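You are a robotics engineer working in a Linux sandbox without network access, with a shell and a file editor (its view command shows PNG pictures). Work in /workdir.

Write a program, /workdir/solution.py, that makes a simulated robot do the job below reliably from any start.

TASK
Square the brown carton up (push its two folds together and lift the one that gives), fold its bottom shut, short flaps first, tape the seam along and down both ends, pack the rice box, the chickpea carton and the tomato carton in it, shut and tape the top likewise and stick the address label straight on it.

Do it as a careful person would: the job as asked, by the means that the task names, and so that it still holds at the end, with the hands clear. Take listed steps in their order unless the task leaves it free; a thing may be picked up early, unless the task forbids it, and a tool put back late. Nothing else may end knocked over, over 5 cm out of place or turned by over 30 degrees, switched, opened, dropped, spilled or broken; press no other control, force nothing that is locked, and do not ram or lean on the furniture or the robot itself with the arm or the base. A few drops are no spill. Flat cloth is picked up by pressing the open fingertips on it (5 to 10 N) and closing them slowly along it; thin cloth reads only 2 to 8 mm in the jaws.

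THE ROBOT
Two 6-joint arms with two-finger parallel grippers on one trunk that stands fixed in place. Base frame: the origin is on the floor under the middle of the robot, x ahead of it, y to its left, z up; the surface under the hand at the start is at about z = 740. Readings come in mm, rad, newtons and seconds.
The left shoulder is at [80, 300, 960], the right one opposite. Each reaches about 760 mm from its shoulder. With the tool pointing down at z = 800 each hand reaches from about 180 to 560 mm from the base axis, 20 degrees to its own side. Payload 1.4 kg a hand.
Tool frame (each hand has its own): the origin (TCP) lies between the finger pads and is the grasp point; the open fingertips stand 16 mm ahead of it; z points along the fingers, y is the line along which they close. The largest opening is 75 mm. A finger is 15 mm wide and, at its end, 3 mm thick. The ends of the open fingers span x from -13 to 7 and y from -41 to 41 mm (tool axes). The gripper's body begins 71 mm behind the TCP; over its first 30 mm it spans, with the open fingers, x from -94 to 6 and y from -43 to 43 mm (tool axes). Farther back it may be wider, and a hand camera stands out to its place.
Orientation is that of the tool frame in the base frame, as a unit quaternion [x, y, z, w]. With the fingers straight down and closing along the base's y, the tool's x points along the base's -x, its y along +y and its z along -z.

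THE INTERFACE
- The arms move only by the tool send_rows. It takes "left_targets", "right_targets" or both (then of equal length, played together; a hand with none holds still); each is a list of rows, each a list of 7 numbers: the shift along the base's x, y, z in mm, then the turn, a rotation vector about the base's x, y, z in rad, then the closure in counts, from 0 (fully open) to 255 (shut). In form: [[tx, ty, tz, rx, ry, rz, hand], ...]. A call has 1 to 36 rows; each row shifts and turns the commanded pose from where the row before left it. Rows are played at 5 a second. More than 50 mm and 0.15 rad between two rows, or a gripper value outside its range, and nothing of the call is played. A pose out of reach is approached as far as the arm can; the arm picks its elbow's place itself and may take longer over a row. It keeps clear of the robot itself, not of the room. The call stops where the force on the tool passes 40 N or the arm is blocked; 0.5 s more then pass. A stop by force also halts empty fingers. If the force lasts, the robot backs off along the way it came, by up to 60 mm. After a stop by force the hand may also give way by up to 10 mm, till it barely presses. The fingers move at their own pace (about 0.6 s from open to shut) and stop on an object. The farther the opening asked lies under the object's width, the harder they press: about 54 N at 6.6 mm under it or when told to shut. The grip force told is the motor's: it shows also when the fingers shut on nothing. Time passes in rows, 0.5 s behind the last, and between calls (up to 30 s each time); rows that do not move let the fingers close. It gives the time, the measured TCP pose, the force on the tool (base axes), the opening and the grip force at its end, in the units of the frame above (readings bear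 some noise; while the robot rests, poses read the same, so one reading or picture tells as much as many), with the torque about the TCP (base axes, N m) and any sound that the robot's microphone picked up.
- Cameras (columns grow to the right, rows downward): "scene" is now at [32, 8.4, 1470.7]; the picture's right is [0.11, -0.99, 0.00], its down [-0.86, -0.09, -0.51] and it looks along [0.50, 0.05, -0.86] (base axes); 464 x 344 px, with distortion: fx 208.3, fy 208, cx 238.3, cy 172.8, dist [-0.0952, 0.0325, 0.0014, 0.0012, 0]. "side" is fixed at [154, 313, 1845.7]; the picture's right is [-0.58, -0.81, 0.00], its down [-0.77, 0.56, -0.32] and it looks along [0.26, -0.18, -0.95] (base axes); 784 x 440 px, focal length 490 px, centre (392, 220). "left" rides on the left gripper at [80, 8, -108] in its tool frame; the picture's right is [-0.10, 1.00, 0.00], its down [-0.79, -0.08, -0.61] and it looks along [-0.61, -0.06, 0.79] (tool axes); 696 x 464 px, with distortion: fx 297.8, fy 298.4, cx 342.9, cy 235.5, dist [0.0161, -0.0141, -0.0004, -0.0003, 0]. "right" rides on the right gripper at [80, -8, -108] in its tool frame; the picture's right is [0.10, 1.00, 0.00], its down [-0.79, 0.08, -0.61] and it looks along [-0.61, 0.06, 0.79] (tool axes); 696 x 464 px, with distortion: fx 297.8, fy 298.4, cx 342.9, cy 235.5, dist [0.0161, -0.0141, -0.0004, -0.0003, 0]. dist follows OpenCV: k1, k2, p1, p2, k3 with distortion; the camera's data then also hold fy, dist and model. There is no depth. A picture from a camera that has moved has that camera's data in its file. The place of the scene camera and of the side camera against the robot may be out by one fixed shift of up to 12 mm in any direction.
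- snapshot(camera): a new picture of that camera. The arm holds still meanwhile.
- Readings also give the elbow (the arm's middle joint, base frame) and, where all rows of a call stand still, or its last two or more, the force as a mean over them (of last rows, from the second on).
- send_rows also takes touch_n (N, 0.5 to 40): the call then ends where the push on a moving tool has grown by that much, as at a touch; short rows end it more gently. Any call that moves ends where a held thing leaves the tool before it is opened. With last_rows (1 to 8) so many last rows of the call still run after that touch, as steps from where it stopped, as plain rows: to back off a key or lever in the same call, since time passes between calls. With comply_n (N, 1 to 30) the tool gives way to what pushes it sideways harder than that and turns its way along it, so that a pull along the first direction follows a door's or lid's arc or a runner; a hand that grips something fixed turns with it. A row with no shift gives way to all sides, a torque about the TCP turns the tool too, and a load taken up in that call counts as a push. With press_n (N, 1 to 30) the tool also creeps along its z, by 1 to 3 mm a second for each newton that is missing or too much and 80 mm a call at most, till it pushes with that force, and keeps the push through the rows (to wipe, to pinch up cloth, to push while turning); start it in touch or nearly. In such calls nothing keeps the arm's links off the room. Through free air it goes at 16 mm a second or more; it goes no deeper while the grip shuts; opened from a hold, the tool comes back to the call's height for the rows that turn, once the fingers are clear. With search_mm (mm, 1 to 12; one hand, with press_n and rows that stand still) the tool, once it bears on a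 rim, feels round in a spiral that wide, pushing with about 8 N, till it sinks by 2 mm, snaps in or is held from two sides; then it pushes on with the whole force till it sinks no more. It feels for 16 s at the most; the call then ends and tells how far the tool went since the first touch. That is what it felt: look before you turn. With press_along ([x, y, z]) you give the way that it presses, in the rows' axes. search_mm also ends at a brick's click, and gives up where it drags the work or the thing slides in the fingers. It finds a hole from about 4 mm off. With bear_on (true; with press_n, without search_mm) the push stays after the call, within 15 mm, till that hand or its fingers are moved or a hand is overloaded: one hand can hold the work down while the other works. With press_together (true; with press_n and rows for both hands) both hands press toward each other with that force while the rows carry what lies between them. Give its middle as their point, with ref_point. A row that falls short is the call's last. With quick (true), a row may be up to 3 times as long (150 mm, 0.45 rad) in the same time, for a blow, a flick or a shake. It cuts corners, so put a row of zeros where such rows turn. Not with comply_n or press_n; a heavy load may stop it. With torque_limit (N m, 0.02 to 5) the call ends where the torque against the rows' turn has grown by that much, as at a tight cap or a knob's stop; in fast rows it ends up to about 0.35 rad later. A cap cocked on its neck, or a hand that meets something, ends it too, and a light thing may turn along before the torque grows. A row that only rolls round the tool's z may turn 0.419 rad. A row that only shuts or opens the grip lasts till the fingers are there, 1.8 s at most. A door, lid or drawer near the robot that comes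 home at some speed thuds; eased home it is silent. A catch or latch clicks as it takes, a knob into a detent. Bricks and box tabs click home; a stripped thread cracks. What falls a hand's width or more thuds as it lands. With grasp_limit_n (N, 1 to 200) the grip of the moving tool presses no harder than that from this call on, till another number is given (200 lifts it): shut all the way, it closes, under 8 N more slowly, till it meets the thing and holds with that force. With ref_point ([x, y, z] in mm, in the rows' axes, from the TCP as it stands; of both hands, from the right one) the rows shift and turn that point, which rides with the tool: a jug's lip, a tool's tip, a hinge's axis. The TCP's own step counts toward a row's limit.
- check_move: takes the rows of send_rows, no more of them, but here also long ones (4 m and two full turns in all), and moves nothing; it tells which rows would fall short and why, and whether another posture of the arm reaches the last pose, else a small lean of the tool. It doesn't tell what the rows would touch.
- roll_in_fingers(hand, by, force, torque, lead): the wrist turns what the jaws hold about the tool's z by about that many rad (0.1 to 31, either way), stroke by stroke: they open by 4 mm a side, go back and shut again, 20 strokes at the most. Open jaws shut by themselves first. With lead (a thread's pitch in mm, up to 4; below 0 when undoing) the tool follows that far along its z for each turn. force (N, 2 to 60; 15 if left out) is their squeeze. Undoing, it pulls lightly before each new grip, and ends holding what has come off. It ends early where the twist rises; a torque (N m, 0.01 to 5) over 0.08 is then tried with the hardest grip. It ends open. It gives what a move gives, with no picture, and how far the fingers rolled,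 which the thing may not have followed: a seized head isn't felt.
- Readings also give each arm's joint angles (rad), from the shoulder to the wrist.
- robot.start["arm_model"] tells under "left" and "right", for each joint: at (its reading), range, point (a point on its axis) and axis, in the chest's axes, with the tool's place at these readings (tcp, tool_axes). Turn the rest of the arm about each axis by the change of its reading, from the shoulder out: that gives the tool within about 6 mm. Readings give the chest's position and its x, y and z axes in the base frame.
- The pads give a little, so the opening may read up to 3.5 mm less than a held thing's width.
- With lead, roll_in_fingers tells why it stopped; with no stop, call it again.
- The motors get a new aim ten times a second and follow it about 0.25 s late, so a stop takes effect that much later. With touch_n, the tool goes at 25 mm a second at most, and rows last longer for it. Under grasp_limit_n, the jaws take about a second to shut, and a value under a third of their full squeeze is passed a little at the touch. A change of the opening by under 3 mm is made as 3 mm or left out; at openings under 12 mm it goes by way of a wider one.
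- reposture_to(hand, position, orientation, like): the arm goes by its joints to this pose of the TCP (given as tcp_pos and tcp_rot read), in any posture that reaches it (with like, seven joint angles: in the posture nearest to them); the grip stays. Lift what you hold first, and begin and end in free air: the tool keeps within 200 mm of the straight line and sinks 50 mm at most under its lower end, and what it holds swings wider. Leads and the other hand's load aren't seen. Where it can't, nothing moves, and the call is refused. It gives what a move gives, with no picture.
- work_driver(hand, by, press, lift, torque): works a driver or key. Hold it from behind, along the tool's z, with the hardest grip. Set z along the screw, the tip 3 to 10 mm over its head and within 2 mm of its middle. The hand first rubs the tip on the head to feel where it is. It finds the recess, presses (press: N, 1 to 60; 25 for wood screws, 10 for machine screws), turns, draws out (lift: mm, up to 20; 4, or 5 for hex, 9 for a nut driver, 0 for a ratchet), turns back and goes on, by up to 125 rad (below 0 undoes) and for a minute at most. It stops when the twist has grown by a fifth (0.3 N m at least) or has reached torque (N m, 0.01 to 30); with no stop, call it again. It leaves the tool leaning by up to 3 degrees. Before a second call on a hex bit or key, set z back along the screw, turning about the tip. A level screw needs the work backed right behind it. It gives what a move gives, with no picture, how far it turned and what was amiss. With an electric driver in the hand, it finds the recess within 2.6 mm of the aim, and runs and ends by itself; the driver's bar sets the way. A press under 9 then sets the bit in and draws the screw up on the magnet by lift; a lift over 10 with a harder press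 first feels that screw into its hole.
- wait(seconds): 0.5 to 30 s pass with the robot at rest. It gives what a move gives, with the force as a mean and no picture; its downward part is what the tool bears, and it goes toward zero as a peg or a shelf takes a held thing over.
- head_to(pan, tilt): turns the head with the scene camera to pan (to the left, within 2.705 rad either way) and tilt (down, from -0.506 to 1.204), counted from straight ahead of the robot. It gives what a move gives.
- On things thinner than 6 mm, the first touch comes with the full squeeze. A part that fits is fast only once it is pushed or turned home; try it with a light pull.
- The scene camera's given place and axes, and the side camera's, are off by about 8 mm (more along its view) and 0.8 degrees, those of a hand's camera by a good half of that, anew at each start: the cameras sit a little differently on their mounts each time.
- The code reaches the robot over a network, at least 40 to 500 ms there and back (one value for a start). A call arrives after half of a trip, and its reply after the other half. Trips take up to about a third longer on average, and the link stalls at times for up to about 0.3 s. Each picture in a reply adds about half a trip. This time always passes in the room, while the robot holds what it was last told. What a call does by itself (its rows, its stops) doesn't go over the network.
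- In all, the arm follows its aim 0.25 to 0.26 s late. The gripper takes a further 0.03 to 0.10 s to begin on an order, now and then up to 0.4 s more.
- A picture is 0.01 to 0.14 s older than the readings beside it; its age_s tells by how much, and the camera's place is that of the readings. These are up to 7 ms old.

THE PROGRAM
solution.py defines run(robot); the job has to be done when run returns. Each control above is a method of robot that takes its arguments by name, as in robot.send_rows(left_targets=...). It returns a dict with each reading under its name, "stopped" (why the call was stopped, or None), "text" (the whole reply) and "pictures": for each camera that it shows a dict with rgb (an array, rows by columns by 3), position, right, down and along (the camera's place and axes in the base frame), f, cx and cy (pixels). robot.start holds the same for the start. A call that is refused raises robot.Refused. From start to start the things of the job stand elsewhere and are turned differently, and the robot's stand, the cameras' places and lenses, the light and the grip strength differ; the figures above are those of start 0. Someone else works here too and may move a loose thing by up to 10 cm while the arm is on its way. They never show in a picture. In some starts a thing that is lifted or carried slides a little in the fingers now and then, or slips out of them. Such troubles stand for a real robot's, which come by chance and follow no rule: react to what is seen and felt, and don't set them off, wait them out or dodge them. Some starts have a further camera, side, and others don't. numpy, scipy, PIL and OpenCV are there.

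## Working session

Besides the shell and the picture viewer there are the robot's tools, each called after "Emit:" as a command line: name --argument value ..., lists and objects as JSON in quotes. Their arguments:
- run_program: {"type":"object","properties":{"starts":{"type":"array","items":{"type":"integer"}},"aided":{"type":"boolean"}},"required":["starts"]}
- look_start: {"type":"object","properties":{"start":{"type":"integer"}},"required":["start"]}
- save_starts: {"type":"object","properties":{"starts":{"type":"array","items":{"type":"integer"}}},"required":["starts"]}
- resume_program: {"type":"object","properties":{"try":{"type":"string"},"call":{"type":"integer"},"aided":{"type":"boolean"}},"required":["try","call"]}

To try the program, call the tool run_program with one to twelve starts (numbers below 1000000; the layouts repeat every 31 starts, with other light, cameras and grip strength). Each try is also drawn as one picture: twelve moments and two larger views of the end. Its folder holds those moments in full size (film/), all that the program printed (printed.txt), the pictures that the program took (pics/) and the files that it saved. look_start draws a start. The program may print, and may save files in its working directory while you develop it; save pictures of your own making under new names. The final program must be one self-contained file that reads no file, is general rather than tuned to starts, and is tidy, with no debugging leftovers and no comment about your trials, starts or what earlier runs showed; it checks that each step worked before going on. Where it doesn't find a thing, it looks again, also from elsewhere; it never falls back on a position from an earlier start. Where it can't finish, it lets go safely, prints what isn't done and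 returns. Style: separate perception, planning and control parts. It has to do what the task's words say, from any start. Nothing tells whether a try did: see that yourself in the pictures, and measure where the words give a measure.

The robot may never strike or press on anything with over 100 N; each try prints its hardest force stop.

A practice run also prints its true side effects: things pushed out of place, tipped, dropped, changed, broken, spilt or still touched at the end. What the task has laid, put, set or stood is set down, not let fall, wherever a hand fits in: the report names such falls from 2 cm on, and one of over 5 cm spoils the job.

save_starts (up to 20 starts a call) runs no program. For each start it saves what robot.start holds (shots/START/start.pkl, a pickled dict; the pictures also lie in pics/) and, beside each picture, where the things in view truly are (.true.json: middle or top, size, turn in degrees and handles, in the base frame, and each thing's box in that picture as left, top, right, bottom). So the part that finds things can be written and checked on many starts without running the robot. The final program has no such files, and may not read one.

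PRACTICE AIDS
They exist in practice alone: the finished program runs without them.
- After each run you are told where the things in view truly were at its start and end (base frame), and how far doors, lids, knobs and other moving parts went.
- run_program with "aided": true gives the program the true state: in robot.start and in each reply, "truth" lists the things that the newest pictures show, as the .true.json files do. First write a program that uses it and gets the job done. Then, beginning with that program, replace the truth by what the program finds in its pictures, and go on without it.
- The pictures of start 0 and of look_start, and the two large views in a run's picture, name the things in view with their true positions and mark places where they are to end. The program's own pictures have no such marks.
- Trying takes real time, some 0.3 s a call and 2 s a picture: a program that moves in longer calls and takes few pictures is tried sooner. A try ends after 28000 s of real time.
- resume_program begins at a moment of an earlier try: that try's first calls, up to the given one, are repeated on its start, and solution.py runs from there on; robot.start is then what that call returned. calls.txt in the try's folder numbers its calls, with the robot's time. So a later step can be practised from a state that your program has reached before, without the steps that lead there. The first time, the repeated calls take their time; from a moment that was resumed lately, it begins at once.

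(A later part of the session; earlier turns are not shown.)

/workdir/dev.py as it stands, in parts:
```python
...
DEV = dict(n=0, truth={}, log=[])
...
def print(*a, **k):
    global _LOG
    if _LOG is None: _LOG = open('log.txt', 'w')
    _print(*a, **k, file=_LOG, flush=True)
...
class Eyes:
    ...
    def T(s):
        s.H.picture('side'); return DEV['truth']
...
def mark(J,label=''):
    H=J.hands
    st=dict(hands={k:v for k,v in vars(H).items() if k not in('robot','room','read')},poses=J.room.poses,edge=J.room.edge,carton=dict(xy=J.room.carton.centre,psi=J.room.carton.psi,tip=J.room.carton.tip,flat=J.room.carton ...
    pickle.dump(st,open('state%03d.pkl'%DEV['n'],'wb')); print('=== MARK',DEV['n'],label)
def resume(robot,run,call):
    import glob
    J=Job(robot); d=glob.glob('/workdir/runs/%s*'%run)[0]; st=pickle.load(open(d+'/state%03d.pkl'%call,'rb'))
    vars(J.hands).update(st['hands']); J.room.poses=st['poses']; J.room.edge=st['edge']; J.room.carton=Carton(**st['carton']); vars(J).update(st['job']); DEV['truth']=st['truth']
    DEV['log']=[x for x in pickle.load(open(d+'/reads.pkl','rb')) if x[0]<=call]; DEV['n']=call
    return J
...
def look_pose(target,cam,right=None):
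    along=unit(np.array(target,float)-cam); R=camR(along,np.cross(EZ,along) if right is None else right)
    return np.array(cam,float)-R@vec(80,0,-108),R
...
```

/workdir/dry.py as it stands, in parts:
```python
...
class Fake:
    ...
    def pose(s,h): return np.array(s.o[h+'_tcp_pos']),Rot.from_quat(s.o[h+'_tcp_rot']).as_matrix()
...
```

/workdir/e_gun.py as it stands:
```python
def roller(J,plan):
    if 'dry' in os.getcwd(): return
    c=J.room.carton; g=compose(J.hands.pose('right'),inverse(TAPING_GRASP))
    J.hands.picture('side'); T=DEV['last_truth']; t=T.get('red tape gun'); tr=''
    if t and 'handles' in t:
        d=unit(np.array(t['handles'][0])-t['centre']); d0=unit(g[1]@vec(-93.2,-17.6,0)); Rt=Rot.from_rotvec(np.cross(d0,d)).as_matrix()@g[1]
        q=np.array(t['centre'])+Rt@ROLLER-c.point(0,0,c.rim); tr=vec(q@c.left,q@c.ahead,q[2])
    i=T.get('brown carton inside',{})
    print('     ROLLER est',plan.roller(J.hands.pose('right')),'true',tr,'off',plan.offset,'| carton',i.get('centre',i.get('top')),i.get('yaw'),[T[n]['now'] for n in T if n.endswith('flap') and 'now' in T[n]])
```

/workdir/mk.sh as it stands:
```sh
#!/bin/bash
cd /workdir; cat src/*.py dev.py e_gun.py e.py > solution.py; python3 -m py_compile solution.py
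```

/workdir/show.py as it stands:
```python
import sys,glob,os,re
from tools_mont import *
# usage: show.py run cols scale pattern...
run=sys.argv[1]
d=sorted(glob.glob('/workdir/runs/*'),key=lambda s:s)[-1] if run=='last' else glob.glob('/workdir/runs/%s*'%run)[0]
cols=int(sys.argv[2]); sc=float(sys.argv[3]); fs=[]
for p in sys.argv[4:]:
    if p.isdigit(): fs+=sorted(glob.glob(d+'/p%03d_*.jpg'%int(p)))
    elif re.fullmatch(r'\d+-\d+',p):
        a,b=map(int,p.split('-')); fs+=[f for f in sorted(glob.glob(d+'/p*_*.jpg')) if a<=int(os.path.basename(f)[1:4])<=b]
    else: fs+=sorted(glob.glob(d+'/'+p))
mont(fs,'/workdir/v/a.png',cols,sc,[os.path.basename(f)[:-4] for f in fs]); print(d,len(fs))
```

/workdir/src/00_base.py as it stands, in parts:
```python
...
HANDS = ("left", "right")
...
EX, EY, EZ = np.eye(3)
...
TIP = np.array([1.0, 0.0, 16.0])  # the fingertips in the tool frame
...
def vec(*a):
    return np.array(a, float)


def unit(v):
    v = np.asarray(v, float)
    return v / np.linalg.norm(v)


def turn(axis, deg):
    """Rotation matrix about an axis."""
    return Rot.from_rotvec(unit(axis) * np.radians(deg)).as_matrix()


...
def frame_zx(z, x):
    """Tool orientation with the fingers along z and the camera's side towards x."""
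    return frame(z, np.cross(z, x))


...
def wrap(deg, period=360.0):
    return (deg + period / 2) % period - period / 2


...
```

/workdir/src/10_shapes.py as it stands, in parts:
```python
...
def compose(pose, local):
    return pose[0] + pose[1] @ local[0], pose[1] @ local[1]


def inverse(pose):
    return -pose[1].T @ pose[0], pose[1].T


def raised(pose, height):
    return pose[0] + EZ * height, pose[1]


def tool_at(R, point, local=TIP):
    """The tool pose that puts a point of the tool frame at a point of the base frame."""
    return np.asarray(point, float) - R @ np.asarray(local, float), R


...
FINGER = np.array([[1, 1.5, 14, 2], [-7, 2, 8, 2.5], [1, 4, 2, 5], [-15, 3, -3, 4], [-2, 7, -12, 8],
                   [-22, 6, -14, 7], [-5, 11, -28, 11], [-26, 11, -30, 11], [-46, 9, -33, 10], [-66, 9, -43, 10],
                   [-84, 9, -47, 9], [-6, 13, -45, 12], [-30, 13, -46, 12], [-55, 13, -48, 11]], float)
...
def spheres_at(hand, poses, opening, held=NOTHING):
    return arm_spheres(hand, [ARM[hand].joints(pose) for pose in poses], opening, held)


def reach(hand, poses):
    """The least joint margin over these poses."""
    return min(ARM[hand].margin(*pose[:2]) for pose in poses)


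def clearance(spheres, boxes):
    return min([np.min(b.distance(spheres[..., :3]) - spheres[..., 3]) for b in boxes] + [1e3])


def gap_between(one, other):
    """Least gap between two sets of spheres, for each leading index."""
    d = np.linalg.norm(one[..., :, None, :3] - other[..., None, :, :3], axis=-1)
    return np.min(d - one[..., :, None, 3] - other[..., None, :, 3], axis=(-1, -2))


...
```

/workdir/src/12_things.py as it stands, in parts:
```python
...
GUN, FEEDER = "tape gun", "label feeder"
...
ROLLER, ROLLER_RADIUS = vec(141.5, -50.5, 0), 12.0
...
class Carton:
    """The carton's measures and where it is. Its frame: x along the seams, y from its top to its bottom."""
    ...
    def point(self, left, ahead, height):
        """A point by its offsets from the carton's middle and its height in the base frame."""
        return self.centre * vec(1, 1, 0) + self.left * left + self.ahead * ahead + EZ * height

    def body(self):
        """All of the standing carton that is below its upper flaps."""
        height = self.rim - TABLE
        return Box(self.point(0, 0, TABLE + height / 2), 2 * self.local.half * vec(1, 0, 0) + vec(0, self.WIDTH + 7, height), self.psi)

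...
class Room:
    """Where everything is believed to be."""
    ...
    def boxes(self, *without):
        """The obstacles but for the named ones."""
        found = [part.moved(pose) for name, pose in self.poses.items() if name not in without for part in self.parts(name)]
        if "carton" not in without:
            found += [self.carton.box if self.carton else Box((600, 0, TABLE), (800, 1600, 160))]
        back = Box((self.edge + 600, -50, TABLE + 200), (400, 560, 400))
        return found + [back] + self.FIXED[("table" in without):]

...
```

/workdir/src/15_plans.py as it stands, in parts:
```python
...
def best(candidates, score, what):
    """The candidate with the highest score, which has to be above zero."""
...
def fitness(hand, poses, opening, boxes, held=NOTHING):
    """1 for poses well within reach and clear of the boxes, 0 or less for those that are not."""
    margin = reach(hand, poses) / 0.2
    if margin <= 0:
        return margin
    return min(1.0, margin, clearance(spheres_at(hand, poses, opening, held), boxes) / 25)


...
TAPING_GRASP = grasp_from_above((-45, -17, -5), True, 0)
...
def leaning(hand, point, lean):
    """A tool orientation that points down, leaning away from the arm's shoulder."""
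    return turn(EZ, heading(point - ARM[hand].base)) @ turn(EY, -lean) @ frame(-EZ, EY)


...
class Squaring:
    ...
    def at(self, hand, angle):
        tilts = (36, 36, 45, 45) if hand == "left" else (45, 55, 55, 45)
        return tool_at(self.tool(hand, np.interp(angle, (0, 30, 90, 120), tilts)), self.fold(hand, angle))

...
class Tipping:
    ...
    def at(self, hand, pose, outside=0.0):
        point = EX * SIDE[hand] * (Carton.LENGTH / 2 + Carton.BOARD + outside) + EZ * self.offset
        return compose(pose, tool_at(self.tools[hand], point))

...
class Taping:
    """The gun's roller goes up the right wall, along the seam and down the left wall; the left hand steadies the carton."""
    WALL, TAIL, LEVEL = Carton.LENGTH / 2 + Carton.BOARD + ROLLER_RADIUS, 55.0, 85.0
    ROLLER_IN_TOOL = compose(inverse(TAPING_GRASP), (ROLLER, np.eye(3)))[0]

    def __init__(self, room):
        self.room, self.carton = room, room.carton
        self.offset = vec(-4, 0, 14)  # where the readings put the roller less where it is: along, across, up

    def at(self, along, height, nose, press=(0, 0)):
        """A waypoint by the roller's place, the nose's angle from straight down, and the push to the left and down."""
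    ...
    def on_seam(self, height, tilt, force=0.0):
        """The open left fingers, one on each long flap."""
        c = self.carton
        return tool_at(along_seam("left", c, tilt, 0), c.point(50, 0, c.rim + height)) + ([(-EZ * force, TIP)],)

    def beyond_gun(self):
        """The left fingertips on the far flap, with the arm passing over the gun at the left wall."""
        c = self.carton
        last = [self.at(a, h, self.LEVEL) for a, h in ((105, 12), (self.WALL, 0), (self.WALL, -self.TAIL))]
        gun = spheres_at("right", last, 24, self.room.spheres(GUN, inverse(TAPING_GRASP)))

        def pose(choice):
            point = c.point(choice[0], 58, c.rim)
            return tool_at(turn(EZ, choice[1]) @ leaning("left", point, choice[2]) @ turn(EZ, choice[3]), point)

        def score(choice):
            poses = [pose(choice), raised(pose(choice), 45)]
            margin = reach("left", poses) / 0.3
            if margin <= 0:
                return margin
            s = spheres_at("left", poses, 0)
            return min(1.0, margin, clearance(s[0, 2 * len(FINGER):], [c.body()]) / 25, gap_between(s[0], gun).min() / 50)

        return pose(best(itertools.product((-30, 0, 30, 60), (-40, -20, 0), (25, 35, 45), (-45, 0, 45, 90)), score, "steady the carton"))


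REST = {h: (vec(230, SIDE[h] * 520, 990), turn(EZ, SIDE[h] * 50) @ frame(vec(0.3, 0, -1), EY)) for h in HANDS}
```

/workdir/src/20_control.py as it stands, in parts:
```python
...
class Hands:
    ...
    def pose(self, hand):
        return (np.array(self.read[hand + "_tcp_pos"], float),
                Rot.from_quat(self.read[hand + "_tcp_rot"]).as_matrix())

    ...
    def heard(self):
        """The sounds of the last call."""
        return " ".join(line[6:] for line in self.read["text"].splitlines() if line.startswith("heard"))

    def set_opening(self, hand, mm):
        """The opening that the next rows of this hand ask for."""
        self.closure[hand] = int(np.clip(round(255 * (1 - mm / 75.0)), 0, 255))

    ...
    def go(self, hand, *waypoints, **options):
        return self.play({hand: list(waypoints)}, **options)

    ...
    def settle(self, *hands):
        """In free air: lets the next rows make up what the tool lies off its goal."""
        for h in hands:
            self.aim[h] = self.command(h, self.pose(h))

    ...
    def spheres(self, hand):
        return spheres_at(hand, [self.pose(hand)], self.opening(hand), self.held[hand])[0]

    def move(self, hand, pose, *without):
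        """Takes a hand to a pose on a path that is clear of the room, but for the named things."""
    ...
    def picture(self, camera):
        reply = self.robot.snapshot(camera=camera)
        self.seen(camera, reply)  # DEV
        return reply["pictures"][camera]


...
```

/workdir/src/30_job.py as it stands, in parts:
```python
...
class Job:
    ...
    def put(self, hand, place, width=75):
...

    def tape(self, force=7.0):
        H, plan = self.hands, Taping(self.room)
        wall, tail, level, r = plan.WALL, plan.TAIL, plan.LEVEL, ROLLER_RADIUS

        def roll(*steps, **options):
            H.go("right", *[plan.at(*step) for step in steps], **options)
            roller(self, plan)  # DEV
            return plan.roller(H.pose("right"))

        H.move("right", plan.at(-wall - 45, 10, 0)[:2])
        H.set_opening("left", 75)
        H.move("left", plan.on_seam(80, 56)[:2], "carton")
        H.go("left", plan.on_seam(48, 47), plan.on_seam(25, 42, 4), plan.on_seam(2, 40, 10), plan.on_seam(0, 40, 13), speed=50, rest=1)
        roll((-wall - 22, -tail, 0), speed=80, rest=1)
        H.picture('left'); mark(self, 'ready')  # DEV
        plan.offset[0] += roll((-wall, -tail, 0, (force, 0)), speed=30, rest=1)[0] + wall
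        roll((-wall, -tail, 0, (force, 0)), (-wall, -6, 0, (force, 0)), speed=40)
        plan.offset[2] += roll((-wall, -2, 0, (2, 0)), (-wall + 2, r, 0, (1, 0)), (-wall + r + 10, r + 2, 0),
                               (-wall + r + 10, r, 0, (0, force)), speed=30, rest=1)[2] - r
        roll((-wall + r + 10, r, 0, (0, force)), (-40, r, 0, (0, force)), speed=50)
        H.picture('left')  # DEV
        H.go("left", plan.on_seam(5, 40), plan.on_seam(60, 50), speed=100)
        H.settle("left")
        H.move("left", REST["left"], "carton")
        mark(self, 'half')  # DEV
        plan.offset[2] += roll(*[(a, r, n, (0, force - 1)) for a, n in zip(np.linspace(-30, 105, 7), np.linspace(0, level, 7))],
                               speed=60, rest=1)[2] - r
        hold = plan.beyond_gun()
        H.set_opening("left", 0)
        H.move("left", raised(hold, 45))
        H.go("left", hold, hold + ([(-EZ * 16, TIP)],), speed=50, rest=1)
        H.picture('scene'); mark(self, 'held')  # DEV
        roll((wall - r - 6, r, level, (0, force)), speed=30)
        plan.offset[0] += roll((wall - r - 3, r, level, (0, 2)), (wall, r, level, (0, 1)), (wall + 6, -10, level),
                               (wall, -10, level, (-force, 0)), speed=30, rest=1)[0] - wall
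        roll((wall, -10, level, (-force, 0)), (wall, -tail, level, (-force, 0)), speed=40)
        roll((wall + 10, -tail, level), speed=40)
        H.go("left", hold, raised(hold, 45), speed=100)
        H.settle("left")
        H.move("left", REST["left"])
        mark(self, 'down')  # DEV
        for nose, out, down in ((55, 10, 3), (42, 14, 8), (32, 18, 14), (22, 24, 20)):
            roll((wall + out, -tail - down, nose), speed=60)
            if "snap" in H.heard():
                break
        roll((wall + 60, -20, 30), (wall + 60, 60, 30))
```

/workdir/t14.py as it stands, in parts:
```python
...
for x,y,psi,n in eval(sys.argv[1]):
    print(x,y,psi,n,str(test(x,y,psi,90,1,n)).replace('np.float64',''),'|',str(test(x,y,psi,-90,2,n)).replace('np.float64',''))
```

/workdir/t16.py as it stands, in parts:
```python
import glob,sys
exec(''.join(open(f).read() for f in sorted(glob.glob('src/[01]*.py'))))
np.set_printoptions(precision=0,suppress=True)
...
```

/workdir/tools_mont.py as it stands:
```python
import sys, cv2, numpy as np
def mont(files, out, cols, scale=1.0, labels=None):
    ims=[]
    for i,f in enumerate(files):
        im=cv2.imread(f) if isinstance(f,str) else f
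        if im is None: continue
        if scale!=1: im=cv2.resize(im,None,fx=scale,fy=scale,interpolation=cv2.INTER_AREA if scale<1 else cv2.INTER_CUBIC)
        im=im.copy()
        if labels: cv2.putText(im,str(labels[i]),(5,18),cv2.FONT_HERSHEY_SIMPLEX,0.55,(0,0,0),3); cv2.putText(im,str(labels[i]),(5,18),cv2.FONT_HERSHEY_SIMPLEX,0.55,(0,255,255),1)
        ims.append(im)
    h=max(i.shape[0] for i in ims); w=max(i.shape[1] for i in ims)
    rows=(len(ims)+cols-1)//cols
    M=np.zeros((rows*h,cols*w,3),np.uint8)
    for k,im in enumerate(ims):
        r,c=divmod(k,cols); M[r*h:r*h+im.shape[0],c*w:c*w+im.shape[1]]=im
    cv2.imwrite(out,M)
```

View /workdir/v/a.png

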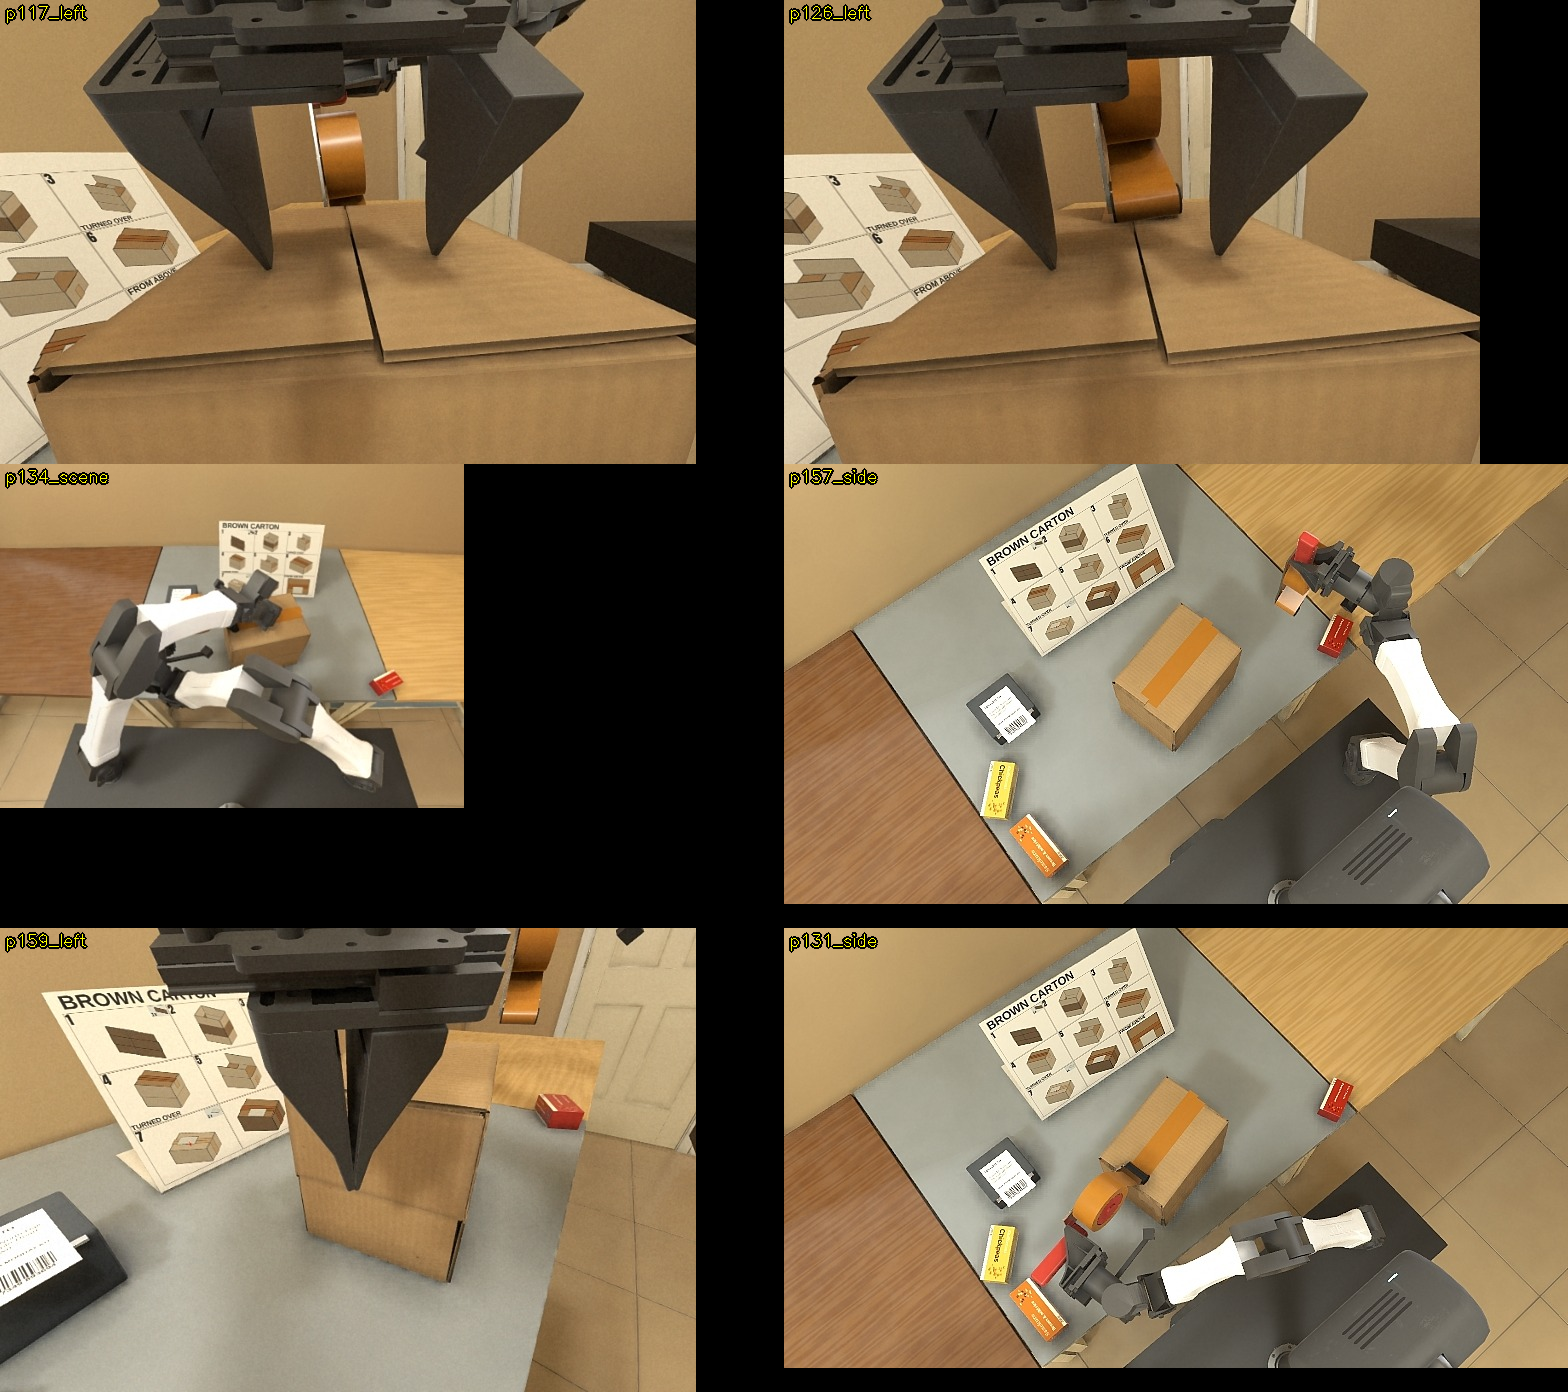

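```bash
cd /workdir && cat >> e_gun.py <<'EOF'
def roller_(J,plan,*steps,**o):
    J.hands.go('right',*[plan.at(*s) for s in steps],**o); roller(J,plan); return plan.roller(J.hands.pose('right'))
def see_right_wall(J):
    H=J.hands; c=J.room.carton
    P=look_pose(c.point(-123,0,c.rim-20),c.point(-330,-60,c.rim+90)); P=(P[0],P[1]@turn(EZ,0))
    R=turn(EZ,55)@frame_zx(vec(1,0,-0.75),-EZ); print(reach('right',[P]))
    H.move('right',P); H.picture('right')
EOF
cat > e.py <<'EOF'
def exp(robot):
    J=resume(robot,'043_start20',117); H=J.hands; room=J.room
    plan=Taping(room); w=plan.WALL; roll=lambda *s,**o: roller_(J,plan,*s,**o)
    plan.offset=vec(0,6,12)
    roll((-w,-55,0,(7,0)),speed=30,rest=1)
    for h in (-45,-35,-25,-15,-5):
        roll((-w,h,0,(7,0)),speed=15)
    mark(J,'edge')
    for a,f in ((0,5),(15,4),(30,3.5),(45,3.5),(60,3.5),(75,4),(90,5)):
        s,c=np.sin(np.radians(a)),np.cos(np.radians(a))
        roll((-123.5-12*c,12*s,0,(f*c,f*s)),speed=20)
    roll((-110,12,0,(0,7)),speed=20)
    roll((-90,12,0,(0,7)),speed=20)
    roll((-60,12,0,(0,7)),speed=20)
    for h in (30,50,70,90,110): roll((-60,h,0),speed=60)
    see_right_wall(J)
EOF
./mk.sh; python3 dry.py 20 043_start20 117
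```

```text
=== MARK 123 edge
-0.0007371563923932456
calls 23 t 256.70000000000005
```

```bash
cd /workdir && python3 - <<'EOF'
s=open('e_gun.py').read()
a=s.index('def see_right_wall')
s=s[:a]+'''def see(J,hand,target,cams):
    H=J.hands; opts=[]
    for cam in cams:
        for r in range(0,360,30):
            al=unit(target-cam); P=look_pose(target,cam,turn(al,r)@np.cross(EZ,al))
            opts.append((fitness(hand,[P],30,J.room.boxes(),H.held[hand])-abs(wrap(r))/2000,r,P))
    f,r,P=max(opts,key=lambda o:o[0]); print('see',round(f,2),r)
    H.move(hand,P); H.picture(hand)
def see_right_wall(J):
    c=J.room.carton
    see(J,'right',c.point(-123,-60,c.rim+40),[c.point(-a,-b,c.rim+z) for a in (330,400) for b in (100,200) for z in (60,140)])
'''
open('e_gun.py','w').write(s)
EOF
./mk.sh; python3 dry.py 20 043_start20 117
```

```text
=== MARK 123 edge
see 1.0 0
calls 23 t 255.50000000000003
```

Emit:
resume_program --try "043_start20" --call 117 --aided true

```text
start 20: the program ran to its end; ended at 262 s after 44 calls; force stops 0; side effects: kit carton back bottom is still touched; kit carton front bottom is still touched; kit gun is still touched; picture: runs/044_start20/film.png
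truly, at the start (base frame, mm): brown carton middle [498.0, -26.0, 742.0], turned -85.0 degrees; rice box middle [381.0, 338.0, 760.0], turned 3.0 degrees; brown carton inside top [454.0, -30.0, 828.0], turned -85.0 degrees; chickpea carton middle [424.0, 209.0, 761.0], turned 163.0 degrees; tomato carton middle [335.0, -531.0, 759.0], turned 114.0 degrees; address label middle [658.0, 221.0, 815.0], turned -88.0 degrees; brown carton back bottom flap middle [419.0, -203.0, 752.0], turned to 0.0 degrees (shut 90.0, open 0.0); brown carton front bottom flap middle [405.0, -34.0, 742.0], turned to 0.0 degrees (shut 90.0, open 0.0); brown carton left bottom flap middle [406.0, 2.0, 749.0], turned to 0.0 degrees (shut 90.0, open 0.0); brown carton back wall middle [512.0, -195.0, 752.0], turned to 178.0 degrees (shut 90.0, open 0.0); brown carton left wall middle [496.0, 9.0, 749.0], turned to 2.0 degrees (shut 90.0, open 0.0); brown carton left top flap middle [585.0, 16.0, 749.0], turned to 0.0 degrees (shut 90.0, open 0.0); brown carton back top flap middle [606.0, -188.0, 752.0], turned to 0.0 degrees (shut 90.0, open 0.0); label feeder middle [684.0, 222.0, 777.0], turned -88.0 degrees; brown carton front top flap middle [592.0, -19.0, 742.0], turned to 0.0 degrees (shut 90.0, open 0.0); red tape gun middle [556.0, -405.0, 769.0], turned 7.0 degrees
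truly, at the end (base frame, mm): brown carton middle [389.0, -113.0, 876.0], turned -75.0 degrees; rice box middle [381.0, 338.0, 760.0], turned 3.0 degrees; brown carton inside top [473.0, -91.0, 921.0], turned -75.0 degrees; chickpea carton middle [538.0, 338.0, 761.0], turned 136.0 degrees; tomato carton middle [335.0, -531.0, 759.0], turned 114.0 degrees; address label middle [658.0, 221.0, 815.0], turned -88.0 degrees; brown carton left bottom flap middle [452.0, -18.0, 921.0], turned to 92.9 degrees (shut 90.0, open 0.0); red tape gun middle [411.0, -371.0, 949.0], turned -116.0 degrees; brown carton front bottom flap middle [430.0, -102.0, 927.0], turned to 90.3 degrees (shut 90.0, open 0.0); brown carton back bottom flap middle [516.0, -86.0, 927.0], turned to 90.3 degrees (shut 90.0, open 0.0); brown carton left wall middle [442.0, 24.0, 876.0], turned to 87.7 degrees (shut 90.0, open 0.0); brown carton back wall middle [558.0, -75.0, 876.0], turned to 92.3 degrees (shut 90.0, open 0.0); brown carton right bottom flap middle [495.0, -169.0, 921.0], turned to 93.2 degrees (shut 90.0, open 0.0); brown carton left top flap middle [443.0, 23.0, 786.0], turned to 1.1 degrees (shut 90.0, open 0.0); brown carton right wall middle [505.0, -212.0, 876.0], turned to 87.7 degrees (shut 90.0, open 0.0); brown carton front top flap middle [388.0, -113.0, 783.0], turned to -1.6 degrees (shut 90.0, open 0.0)
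truly, parts that move: brown carton back bottom flap turns from 90 (shut) to 0 (open) degrees: 0 at the start, 0 to 90.4 on the way, 90.3 at the end; brown carton front bottom flap turns from 90 (shut) to 0 (open) degrees: 0 at the start, 0 to 90.3 on the way, 90.3 at the end; brown carton left bottom flap turns from 90 (shut) to 0 (open) degrees: 0 at the start, 0 to 93 on the way, 92.9 at the end; brown carton back wall turns from 90 (shut) to 0 (open) degrees: 178 at the start, 90.9 to 178 on the way, 92.3 at the end; brown carton left wall turns from 90 (shut) to 0 (open) degrees: 2 at the start, 2 to 89.1 on the way, 87.7 at the end; brown carton left top flap turns from 90 (shut) to 0 (open) degrees: 0 at the start, 0 to 1.1 on the way, 1.1 at the end; brown carton back top flap turns from 90 (shut) to 0 (open) degrees: 0 at the start, 0 to 0 on the way, 0 at the end; brown carton front top flap turns from 90 (shut) to 0 (open) degrees: 0 at the start, -1.6 to 0 on the way, -1.6 at the end
```

```bash
cd /workdir && cat > rl.sh <<'EOF'
#!/bin/bash
# compact log for taping
d=$(ls -d /workdir/runs/${1:-}* | tail -1); grep -v -e "picture" -e "^        \[" $d/log.txt | sed -E 's/ \| r \[[^]]*\] e\[[^]]*\] r\[[^]]*\]//; s/ o2[0-9.]+//; s/ off \[[^]]*\]//; s/\] (-?[0-9.]+|None) \[.*/] \1/' | tr '\n' '~' | sed 's/~     ROLLER//g' | tr '~' '\n' | sed -E 's/ +/ /g' | cut -c1-${2:-200}
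EOF
chmod +x rl.sh; ./rl.sh 044; python3 show.py 044 1 1.0 'p*_right.jpg'
```

```text
118 t229.8 F[2 -8 -3] heard: rip est [-134.5 1.4 -53.9] true [-135.7 -4.4 -54. ] | carton [472.0, -91.0, 921.0] -75.0
120 t231.4 F[0 -7 -6] est [-134.9 0.1 -46.6] true [-133.3 -3.8 -46.4] | carton [472.0, -91.0, 921.0] -75.0
122 t233.0 F[1 -7 -5] heard: rip est [-134.4 0. -37.7] true [-133.3 -3.9 -37.4] | carton [472.0, -91.0, 921.0] -75.0
124 t234.6 F[1 -7 -5] est [-134.6 -0.1 -27.5] true [-133.3 -4. -27.4] | carton [472.0, -90.0, 921.0] -75.0
126 t236.2 F[3 -7 -6] heard: rip est [-134.4 0.1 -17.7] true [-133.5 -4.1 -17.5] | carton [472.0, -90.0, 921.0] -75.0
128 t237.7 F[1 -6 -6] est [-134.6 0.1 -7.5] true [-134.9 -3.4 -8. ] | carton [472.0, -90.0, 921.0] -75.0
=== MARK 129 edge
130 t239.1 F[1 -3 1] heard: rip est [-129.4 6. 7.2] true [-117.4 5.3 11.3] | carton [472.0, -90.0, 921.0] -75.0
132 t240.3 F[1 0 -2] est [-99.6 -0.4 9.7] true [-94.9 -2.9 11.6] | carton [472.0, -90.0, 921.0] -75.0
134 t241.3 F[0 0 -1] est [-103.5 -2. 9.5] true [-97.5 -5.1 12.2] | carton [472.0, -90.0, 921.0] -75.0
136 t242.2 F[2 0 0] est [-104.9 -2.1 9.7] true [-98.8 -5.3 11.5] | carton [472.0, -90.0, 921.0] -75.0
138 t243.2 F[0 -1 -3] est [-108.6 -3. 9.8] true [-101.1 -4.9 12.8] | carton [472.0, -90.0, 921.0] -75.0
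140 t244.2 F[-2 1 -1] est [-111.1 -2.9 9.3] true [-103.9 -5.3 12.5] | carton [472.0, -90.0, 921.0] -75.0
142 t245.3 F[1 1 1] est [-114.1 -1.8 9.5] true [-105.2 -4.4 12.7] | carton [472.0, -91.0, 921.0] -75.0
144 t247.1 F[0 -2 3] est [-109.1 -0.6 9.2] true [-105.7 -1.9 11.7] | carton [472.0, -91.0, 921.0] -75.0
146 t248.8 F[2 -1 2] heard: rip est [-90.1 0.8 9.8] true [-86.8 -1.6 11.8] | carton [472.0, -91.0, 921.0] -75.0
148 t251.2 F[0 -1 3] heard: rip est [-62. 0.9 10.1] true [-59.6 -1.4 12.2] | carton [473.0, -91.0, 921.0] -75.0
150 t252.9 F[1 0 -4] est [-58.3 1. 31.1] true [-56.2 -2.1 29.3] | carton [473.0, -91.0, 921.0] -75.0
152 t254.1 F[0 0 -6] est [-57.6 1.2 49.2] true [-53.8 -1.6 47.8] | carton [473.0, -91.0, 921.0] -75.0
154 t255.3 F[-1 0 -4] est [-58.2 1.5 72.2] true [-54.4 -0.4 71.5] | carton [473.0, -91.0, 921.0] -75.0
156 t256.4 F[-2 0 -5] est [-58.2 1.3 91.8] true [-53.6 -2.5 90.8] | carton [473.0, -91.0, 921.0] -75.0
158 t257.6 F[-1 0 -5] heard: snap est [-57.9 1.3 112. ] true [-55.2 -3. 111.2] | carton [473.0, -91.0, 921.0] -75.0
see 1.0 0
160 t261.8 F[-1 1 -5] 
/workdir/runs/044_start20 1
```

View /workdir/v/a.png

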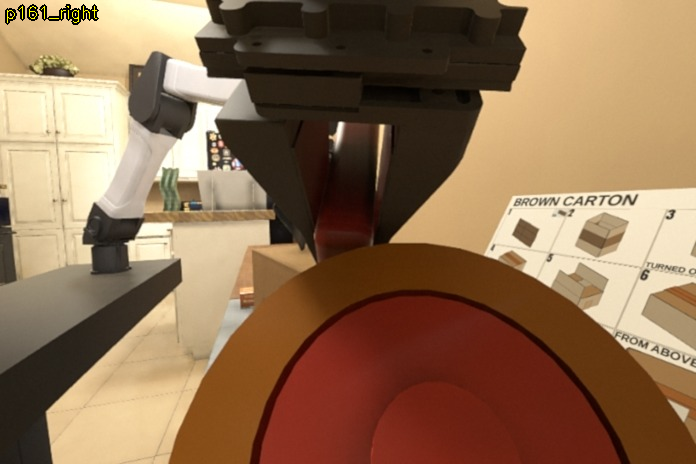

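```bash
cd /workdir
cat > t17.py <<'EOF'
import glob,sys,pickle
exec(''.join(open(f).read() for f in sorted(glob.glob('src/[01]*.py'))))
np.set_printoptions(precision=0,suppress=True)
L={x[0]:x for x in pickle.load(open('runs/043_start20/reads.pkl','rb'))}
room=Room(); G=TAPING_GRASP; held=room.spheres(GUN,inverse(G))
for n in (132,133,135):
    r=L[n][1]; P={h:(np.array(r[h+'_tcp_pos']),Rot.from_quat(r[h+'_tcp_rot']).as_matrix()) for h in HANDS}
    a=spheres_at('left',[P['left']],0)[0]; b=spheres_at('right',[P['right']],22)[0]
    d=np.linalg.norm(a[:,None,:3]-b[None,:,:3],axis=-1)-a[:,None,3]-b[None,:,3]; i,j=np.unravel_index(d.argmin(),d.shape)
    print(n,d.min(),i-len(a),j-len(b),a[i],b[j],'with gun',gap_between(a,spheres_at('right',[P['right']],22,held)[0]))
def test(x,y,psi,tip,shut,n):
    c=room.carton=Carton((x,y),psi,tip=tip,shut=shut); T=Taping(room); w=T.WALL
    first=[T.at(*a) for a in ((-w-25,-55,-20),(-w,12,-20),(-40,12,0))]
    last=[T.at(*a) for a in ((112,12,n),(w,0,n-3),(w+10,-55,n-18))]
    m=reach('right',first+last)
    if m<0.1: return None
    sr=spheres_at('right',last,24,held); fx=clearance(spheres_at('right',first+last,24,held),Room.FIXED)
    bestv=(-999,)
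    for al,sw,lean,roll in itertools.product((-40,0,40,80),(-60,-40,-20,0),(15,25,35,45,60),(-45,0,45,90)):
        p=c.point(al,55,c.rim); R=turn(EZ,sw)@leaning('left',p,lean)@turn(EZ,roll); P=[tool_at(R,p),tool_at(R,p+EZ*30)]
        ml=reach('left',P)
        if ml<0.15: continue
        s=spheres_at('left',P,0)
        if clearance(s[0,2*len(FINGER):],[c.body()])<15 or clearance(s[0],[c.body()])<-2: continue
        g=gap_between(s[0],sr).min()
        if g>bestv[0]: bestv=(round(g),al,sw,lean,roll,round(ml,2))
    return round(m,2),round(fx),bestv
for x,y,psi in eval(sys.argv[1]):
    print(x,y,psi,*[str(test(x,y,psi,*a)).replace('np.float64','').replace(' ','') for a in ((90,1,95),(90,1,105),(-90,2,88))])
EOF
python3 t17.py "[(x,y,psi) for psi in (100,110) for x,y in ((470,-60),(470,-100),(440,-60),(440,-100))]"
```

```text
132 29.83937435347461 -2 -8 [ 217.  145. 1173.   45.] [ 228.  185. 1074.   33.] with gun 24.36874402239708
133 20.58847025374817 -2 -8 [ 221.  141. 1160.   45.] [ 228.  186. 1072.   33.] with gun 17.12148207765219
135 20.649772790033808 -2 -8 [ 221.  141. 1160.   45.] [ 228.  186. 1072.   33.] with gun 17.131582516486127
470 -60 100 None None None
470 -100 100 ((0.4),66,(37,-40,-20,45,90,(0.23))) ((0.23),65,(42,-40,-20,45,90,(0.23))) ((0.36),43,(57,-40,-20,35,90,(0.21)))
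440 -60 100 ((0.16),50,(60,-40,-20,35,90,(0.21))) None ((0.19),38,(72,-40,0,25,90,(0.27)))
440 -100 100 ((0.4),52,(42,-40,0,35,90,(0.16))) ((0.23),44,(64,-40,0,35,90,(0.16))) ((0.33),37,(57,-40,0,35,90,(0.44)))
470 -60 110 ((0.4),42,(46,-40,0,45,90,(0.55))) ((0.23),28,(69,-40,0,35,90,(0.23))) ((0.43),20,(64,-40,0,35,90,(0.52)))
470 -100 110 ((0.4),49,(31,-40,0,45,90,(0.43))) ((0.23),27,(53,-40,0,45,90,(0.43))) ((0.45),19,(50,-40,-20,35,90,(0.21)))
440 -60 110 ((0.4),23,(55,-40,-20,35,90,(0.21))) ((0.23),15,(67,-40,0,35,90,(0.44))) ((0.39),4,(71,-40,0,25,90,(0.31)))
440 -100 110 ((0.4),36,(46,-40,0,45,90,(0.55))) ((0.23),14,(66,-40,0,35,90,(0.2))) ((0.4),3,(61,-40,0,35,90,(0.49)))
```

```bash
cd /workdir && python3 - <<'EOF'
p='/workdir/src/15_plans.py'; s=open(p).read()
s=s.replace("WALL, TAIL, LEVEL = Carton.LENGTH / 2 + Carton.BOARD + ROLLER_RADIUS, 55.0, 85.0","END, TAIL = Carton.LENGTH / 2 + Carton.BOARD, 55.0\n    WALL = END + ROLLER_RADIUS")
a=s.index('    def beyond_gun'); b=s.index('REST =')
s=s[:a]+'''    def beyond_gun(self):
        """The nose's angle at the last corner, and the left fingertips on the far flap with the arm passing over the gun."""
        c, held = self.carton, self.room.spheres(GUN, inverse(TAPING_GRASP))
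        guns = {}
        for level in (100, 94, 88, 82):
            last = [self.at(self.END - 10, 25, level), self.at(self.WALL + 10, -self.TAIL, level - 16)]
            guns[level] = spheres_at("right", last, 24, held), fitness("right", last, 24, self.room.boxes("carton"), held)

        def pose(along, swing, lean, roll):
            point = c.point(along, 55, c.rim)
            return tool_at(turn(EZ, swing) @ leaning("left", point, lean) @ turn(EZ, roll), point)

        def score(choice):
            (gun, fit), hold = guns[choice[0]], pose(*choice[1:])
            margin = reach("left", [hold, raised(hold, 35)]) / 0.25
            if margin <= 0:
                return margin
            s = spheres_at("left", [hold], 0)[0]
            return min(fit, margin, clearance(s[2 * len(FINGER):], [c.body()]) / 20, (gap_between(s, gun).min() - 20) / 45)

        choice = best(itertools.product(guns, (-40, -10, 20), (-20, 0), (25, 32, 39, 46), (45, 90)), score, "steady the carton")
        return choice[0], pose(*choice[1:])


'''+s[b:]
open(p,'w').write(s)
p='/workdir/src/30_job.py'; s=open(p).read()
a=s.index('    def tape')
s=s[:a]+'''    def tape(self, force=7.0):
        H, plan = self.hands, Taping(self.room)
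        end, wall, tail, r, lean = plan.END, plan.WALL, plan.TAIL, ROLLER_RADIUS, -18
        level, hold = plan.beyond_gun()

        def roll(*steps, **options):
            H.go("right", *[plan.at(*step) for step in steps], **options)
            roller(self, plan)  # DEV
            return plan.roller(H.pose("right"))

        def feel(axis, *steps):
            """Ends pressing on a face, and corrects the roller's readings by where that is felt."""
            miss = roll(*steps, speed=30, rest=1)[axis] - vec(steps[-1][0], 0, steps[-1][1])[axis]
            if 'dry' in os.getcwd(): return  # DEV
            plan.offset[axis] += miss

        if DEV['n'] < 117:  # DEV
          H.move("right", plan.at(-wall - 45, 10, lean)[:2])
          H.set_opening("left", 75)
          H.move("left", plan.on_seam(80, 56)[:2], "carton")
          H.go("left", plan.on_seam(48, 47), plan.on_seam(25, 42, 4), plan.on_seam(2, 40, 10), plan.on_seam(0, 40, 13), speed=50, rest=1)
        plan.offset[1] = 6  # DEV
        roll((-wall - 22, -tail, lean), speed=80, rest=1)
        feel(0, (-wall, -tail, lean, (force, 0)))
        roll((-wall, -tail, lean, (force, 0)), (-wall, -12, lean, (force, 0)), speed=22)
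        feel(2, (-wall, -6, lean, (4, 0)), (-wall, -2, lean, (1, 0)), (-wall, r + 3, lean), (-end + 9, r + 3, lean),
             (-end + 9, r, lean, (0, force)))
        roll((-end + 9, r, lean, (0, force)), (-40, r, 0, (0, force)), speed=40)
        H.go("left", plan.on_seam(5, 40), plan.on_seam(60, 50), speed=100)
        H.settle("left")
        H.move("left", REST["left"], "carton")
        mark(self, 'half')  # DEV
        roll(*[(a, r, n, (0, force - 1)) for a, n in zip(np.linspace(-30, 100, 7), np.linspace(0, 82, 7))], speed=60)
        feel(2, (end - 14, r, level, (0, force - 1)))
        H.set_opening("left", 0)
        H.move("left", raised(hold, 35))
        H.go("left", hold, hold + ([(-EZ * 15, TIP)],), speed=50, rest=1)
        H.picture('scene'); mark(self, 'held')  # DEV
        roll((end - 6, r, level, (0, force - 1)), speed=30)
        feel(0, (end - 4, r, level, (0, 1)), (wall + 4, r + 2, level), (wall + 8, -10, level - 4), (wall, -10, level - 4, (-force, 0)))
        roll((wall, -10, level - 4, (-force, 0)), (wall, -tail, level - 16, (-force, 0)), speed=22)
        roll((wall + 10, -tail, level - 16), speed=40)
        H.go("left", hold, raised(hold, 35), speed=100)
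        H.settle("left")
        H.move("left", REST["left"])
        mark(self, 'down')  # DEV
        for nose, out, down in ((55, 12, 3), (42, 16, 8), (30, 22, 14), (15, 30, 20), (15, 70, 20), (15, 100, 20)):
            roll((wall + out, -tail - down, nose), speed=80)
            if "snap" in H.heard():
                break
        roll((wall + 70, -20, 20), (wall + 70, 60, 20))
'''
open(p,'w').write(s)
EOF
cat > e.py <<'EOF'
def exp(robot):
    J=resume(robot,'043_start20',117); H=J.hands; room=J.room; c=room.carton
    J.tape()
    home=compose(Taping(room).at(0,0,0)[:2],inverse(TAPING_GRASP))
    st=pickle.load(open('/workdir/runs/043_start20/state103.pkl','rb'))
    J.put('right',st['poses'][GUN])
    mark(J,'taped')
    H.picture('side')
    see(J,'left',c.point(123,0,c.rim-20),[c.point(a,-b,c.rim+z) for a in (330,400) for b in (100,150) for z in (60,140)])
    see(J,'right',c.point(-123,0,c.rim-20),[c.point(-a,-b,c.rim+z) for a in (330,400) for b in (100,200) for z in (60,140)])
EOF
./mk.sh; python3 dry.py 20 043_start20 117
```

```text
    best steady the carton 0.41 (100, -40, 0, 46, 90)
=== MARK 124 half
=== MARK 129 held
=== MARK 135 down
=== MARK 148 taped
see 1.0 0
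see 1.0 0
calls 37 t 321.2
```

Emit:
resume_program --try "043_start20" --call 117 --aided true

```text
start 20: the program ran to its end; ended at 332 s after 53 calls; force stops 0; side effects: none; picture: runs/045_start20/film.png
truly, at the start (base frame, mm): brown carton middle [498.0, -26.0, 742.0], turned -85.0 degrees; rice box middle [381.0, 338.0, 760.0], turned 3.0 degrees; brown carton inside top [454.0, -30.0, 828.0], turned -85.0 degrees; chickpea carton middle [424.0, 209.0, 761.0], turned 163.0 degrees; tomato carton middle [335.0, -531.0, 759.0], turned 114.0 degrees; address label middle [658.0, 221.0, 815.0], turned -88.0 degrees; brown carton back bottom flap middle [419.0, -203.0, 752.0], turned to 0.0 degrees (shut 90.0, open 0.0); brown carton front bottom flap middle [405.0, -34.0, 742.0], turned to 0.0 degrees (shut 90.0, open 0.0); brown carton left bottom flap middle [406.0, 2.0, 749.0], turned to 0.0 degrees (shut 90.0, open 0.0); brown carton back wall middle [512.0, -195.0, 752.0], turned to 178.0 degrees (shut 90.0, open 0.0); brown carton left wall middle [496.0, 9.0, 749.0], turned to 2.0 degrees (shut 90.0, open 0.0); brown carton left top flap middle [585.0, 16.0, 749.0], turned to 0.0 degrees (shut 90.0, open 0.0); brown carton back top flap middle [606.0, -188.0, 752.0], turned to 0.0 degrees (shut 90.0, open 0.0); label feeder middle [684.0, 222.0, 777.0], turned -88.0 degrees; brown carton front top flap middle [592.0, -19.0, 742.0], turned to 0.0 degrees (shut 90.0, open 0.0); red tape gun middle [556.0, -405.0, 769.0], turned 7.0 degrees
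truly, at the end (base frame, mm): brown carton middle [394.0, -147.0, 876.0], turned -73.0 degrees; rice box middle [381.0, 338.0, 760.0], turned 3.0 degrees; brown carton inside top [476.0, -122.0, 921.0], turned -73.0 degrees; chickpea carton middle [538.0, 338.0, 761.0], turned 136.0 degrees; tomato carton middle [335.0, -531.0, 759.0], turned 114.0 degrees; address label middle [658.0, 221.0, 815.0], turned -88.0 degrees; brown carton right wall middle [513.0, -241.0, 876.0], turned to 87.7 degrees (shut 90.0, open 0.0); brown carton right bottom flap middle [502.0, -200.0, 921.0], turned to 93.2 degrees (shut 90.0, open 0.0); brown carton left wall middle [442.0, -8.0, 876.0], turned to 87.7 degrees (shut 90.0, open 0.0); brown carton right top flap middle [513.0, -241.0, 787.0], turned to -0.0 degrees (shut 90.0, open 0.0); brown carton left bottom flap middle [453.0, -50.0, 921.0], turned to 92.8 degrees (shut 90.0, open 0.0); brown carton front bottom flap middle [435.0, -134.0, 927.0], turned to 90.2 degrees (shut 90.0, open 0.0); brown carton left top flap middle [442.0, -9.0, 787.0], turned to 1.1 degrees (shut 90.0, open 0.0); brown carton back bottom flap middle [520.0, -115.0, 927.0], turned to 90.3 degrees (shut 90.0, open 0.0); brown carton back wall middle [561.0, -102.0, 876.0], turned to 92.3 degrees (shut 90.0, open 0.0); brown carton front top flap middle [393.0, -147.0, 783.0], turned to -0.7 degrees (shut 90.0, open 0.0)
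truly, parts that move: brown carton back bottom flap turns from 90 (shut) to 0 (open) degrees: 0 at the start, 0 to 90.4 on the way, 90.3 at the end; brown carton front bottom flap turns from 90 (shut) to 0 (open) degrees: 0 at the start, 0 to 90.3 on the way, 90.2 at the end; brown carton left bottom flap turns from 90 (shut) to 0 (open) degrees: 0 at the start, 0 to 92.9 on the way, 92.8 at the end; brown carton back wall turns from 90 (shut) to 0 (open) degrees: 178 at the start, 92.3 to 178 on the way, 92.3 at the end; brown carton left wall turns from 90 (shut) to 0 (open) degrees: 2 at the start, 2 to 87.7 on the way, 87.7 at the end; brown carton left top flap turns from 90 (shut) to 0 (open) degrees: 0 at the start, 0 to 1.1 on the way, 1.1 at the end; brown carton back top flap turns from 90 (shut) to 0 (open) degrees: 0 at the start, 0 to 1.2 on the way, 1.2 at the end; brown carton front top flap turns from 90 (shut) to 0 (open) degrees: 0 at the start, -2.6 to 0 on the way, -0.7 at the end
```

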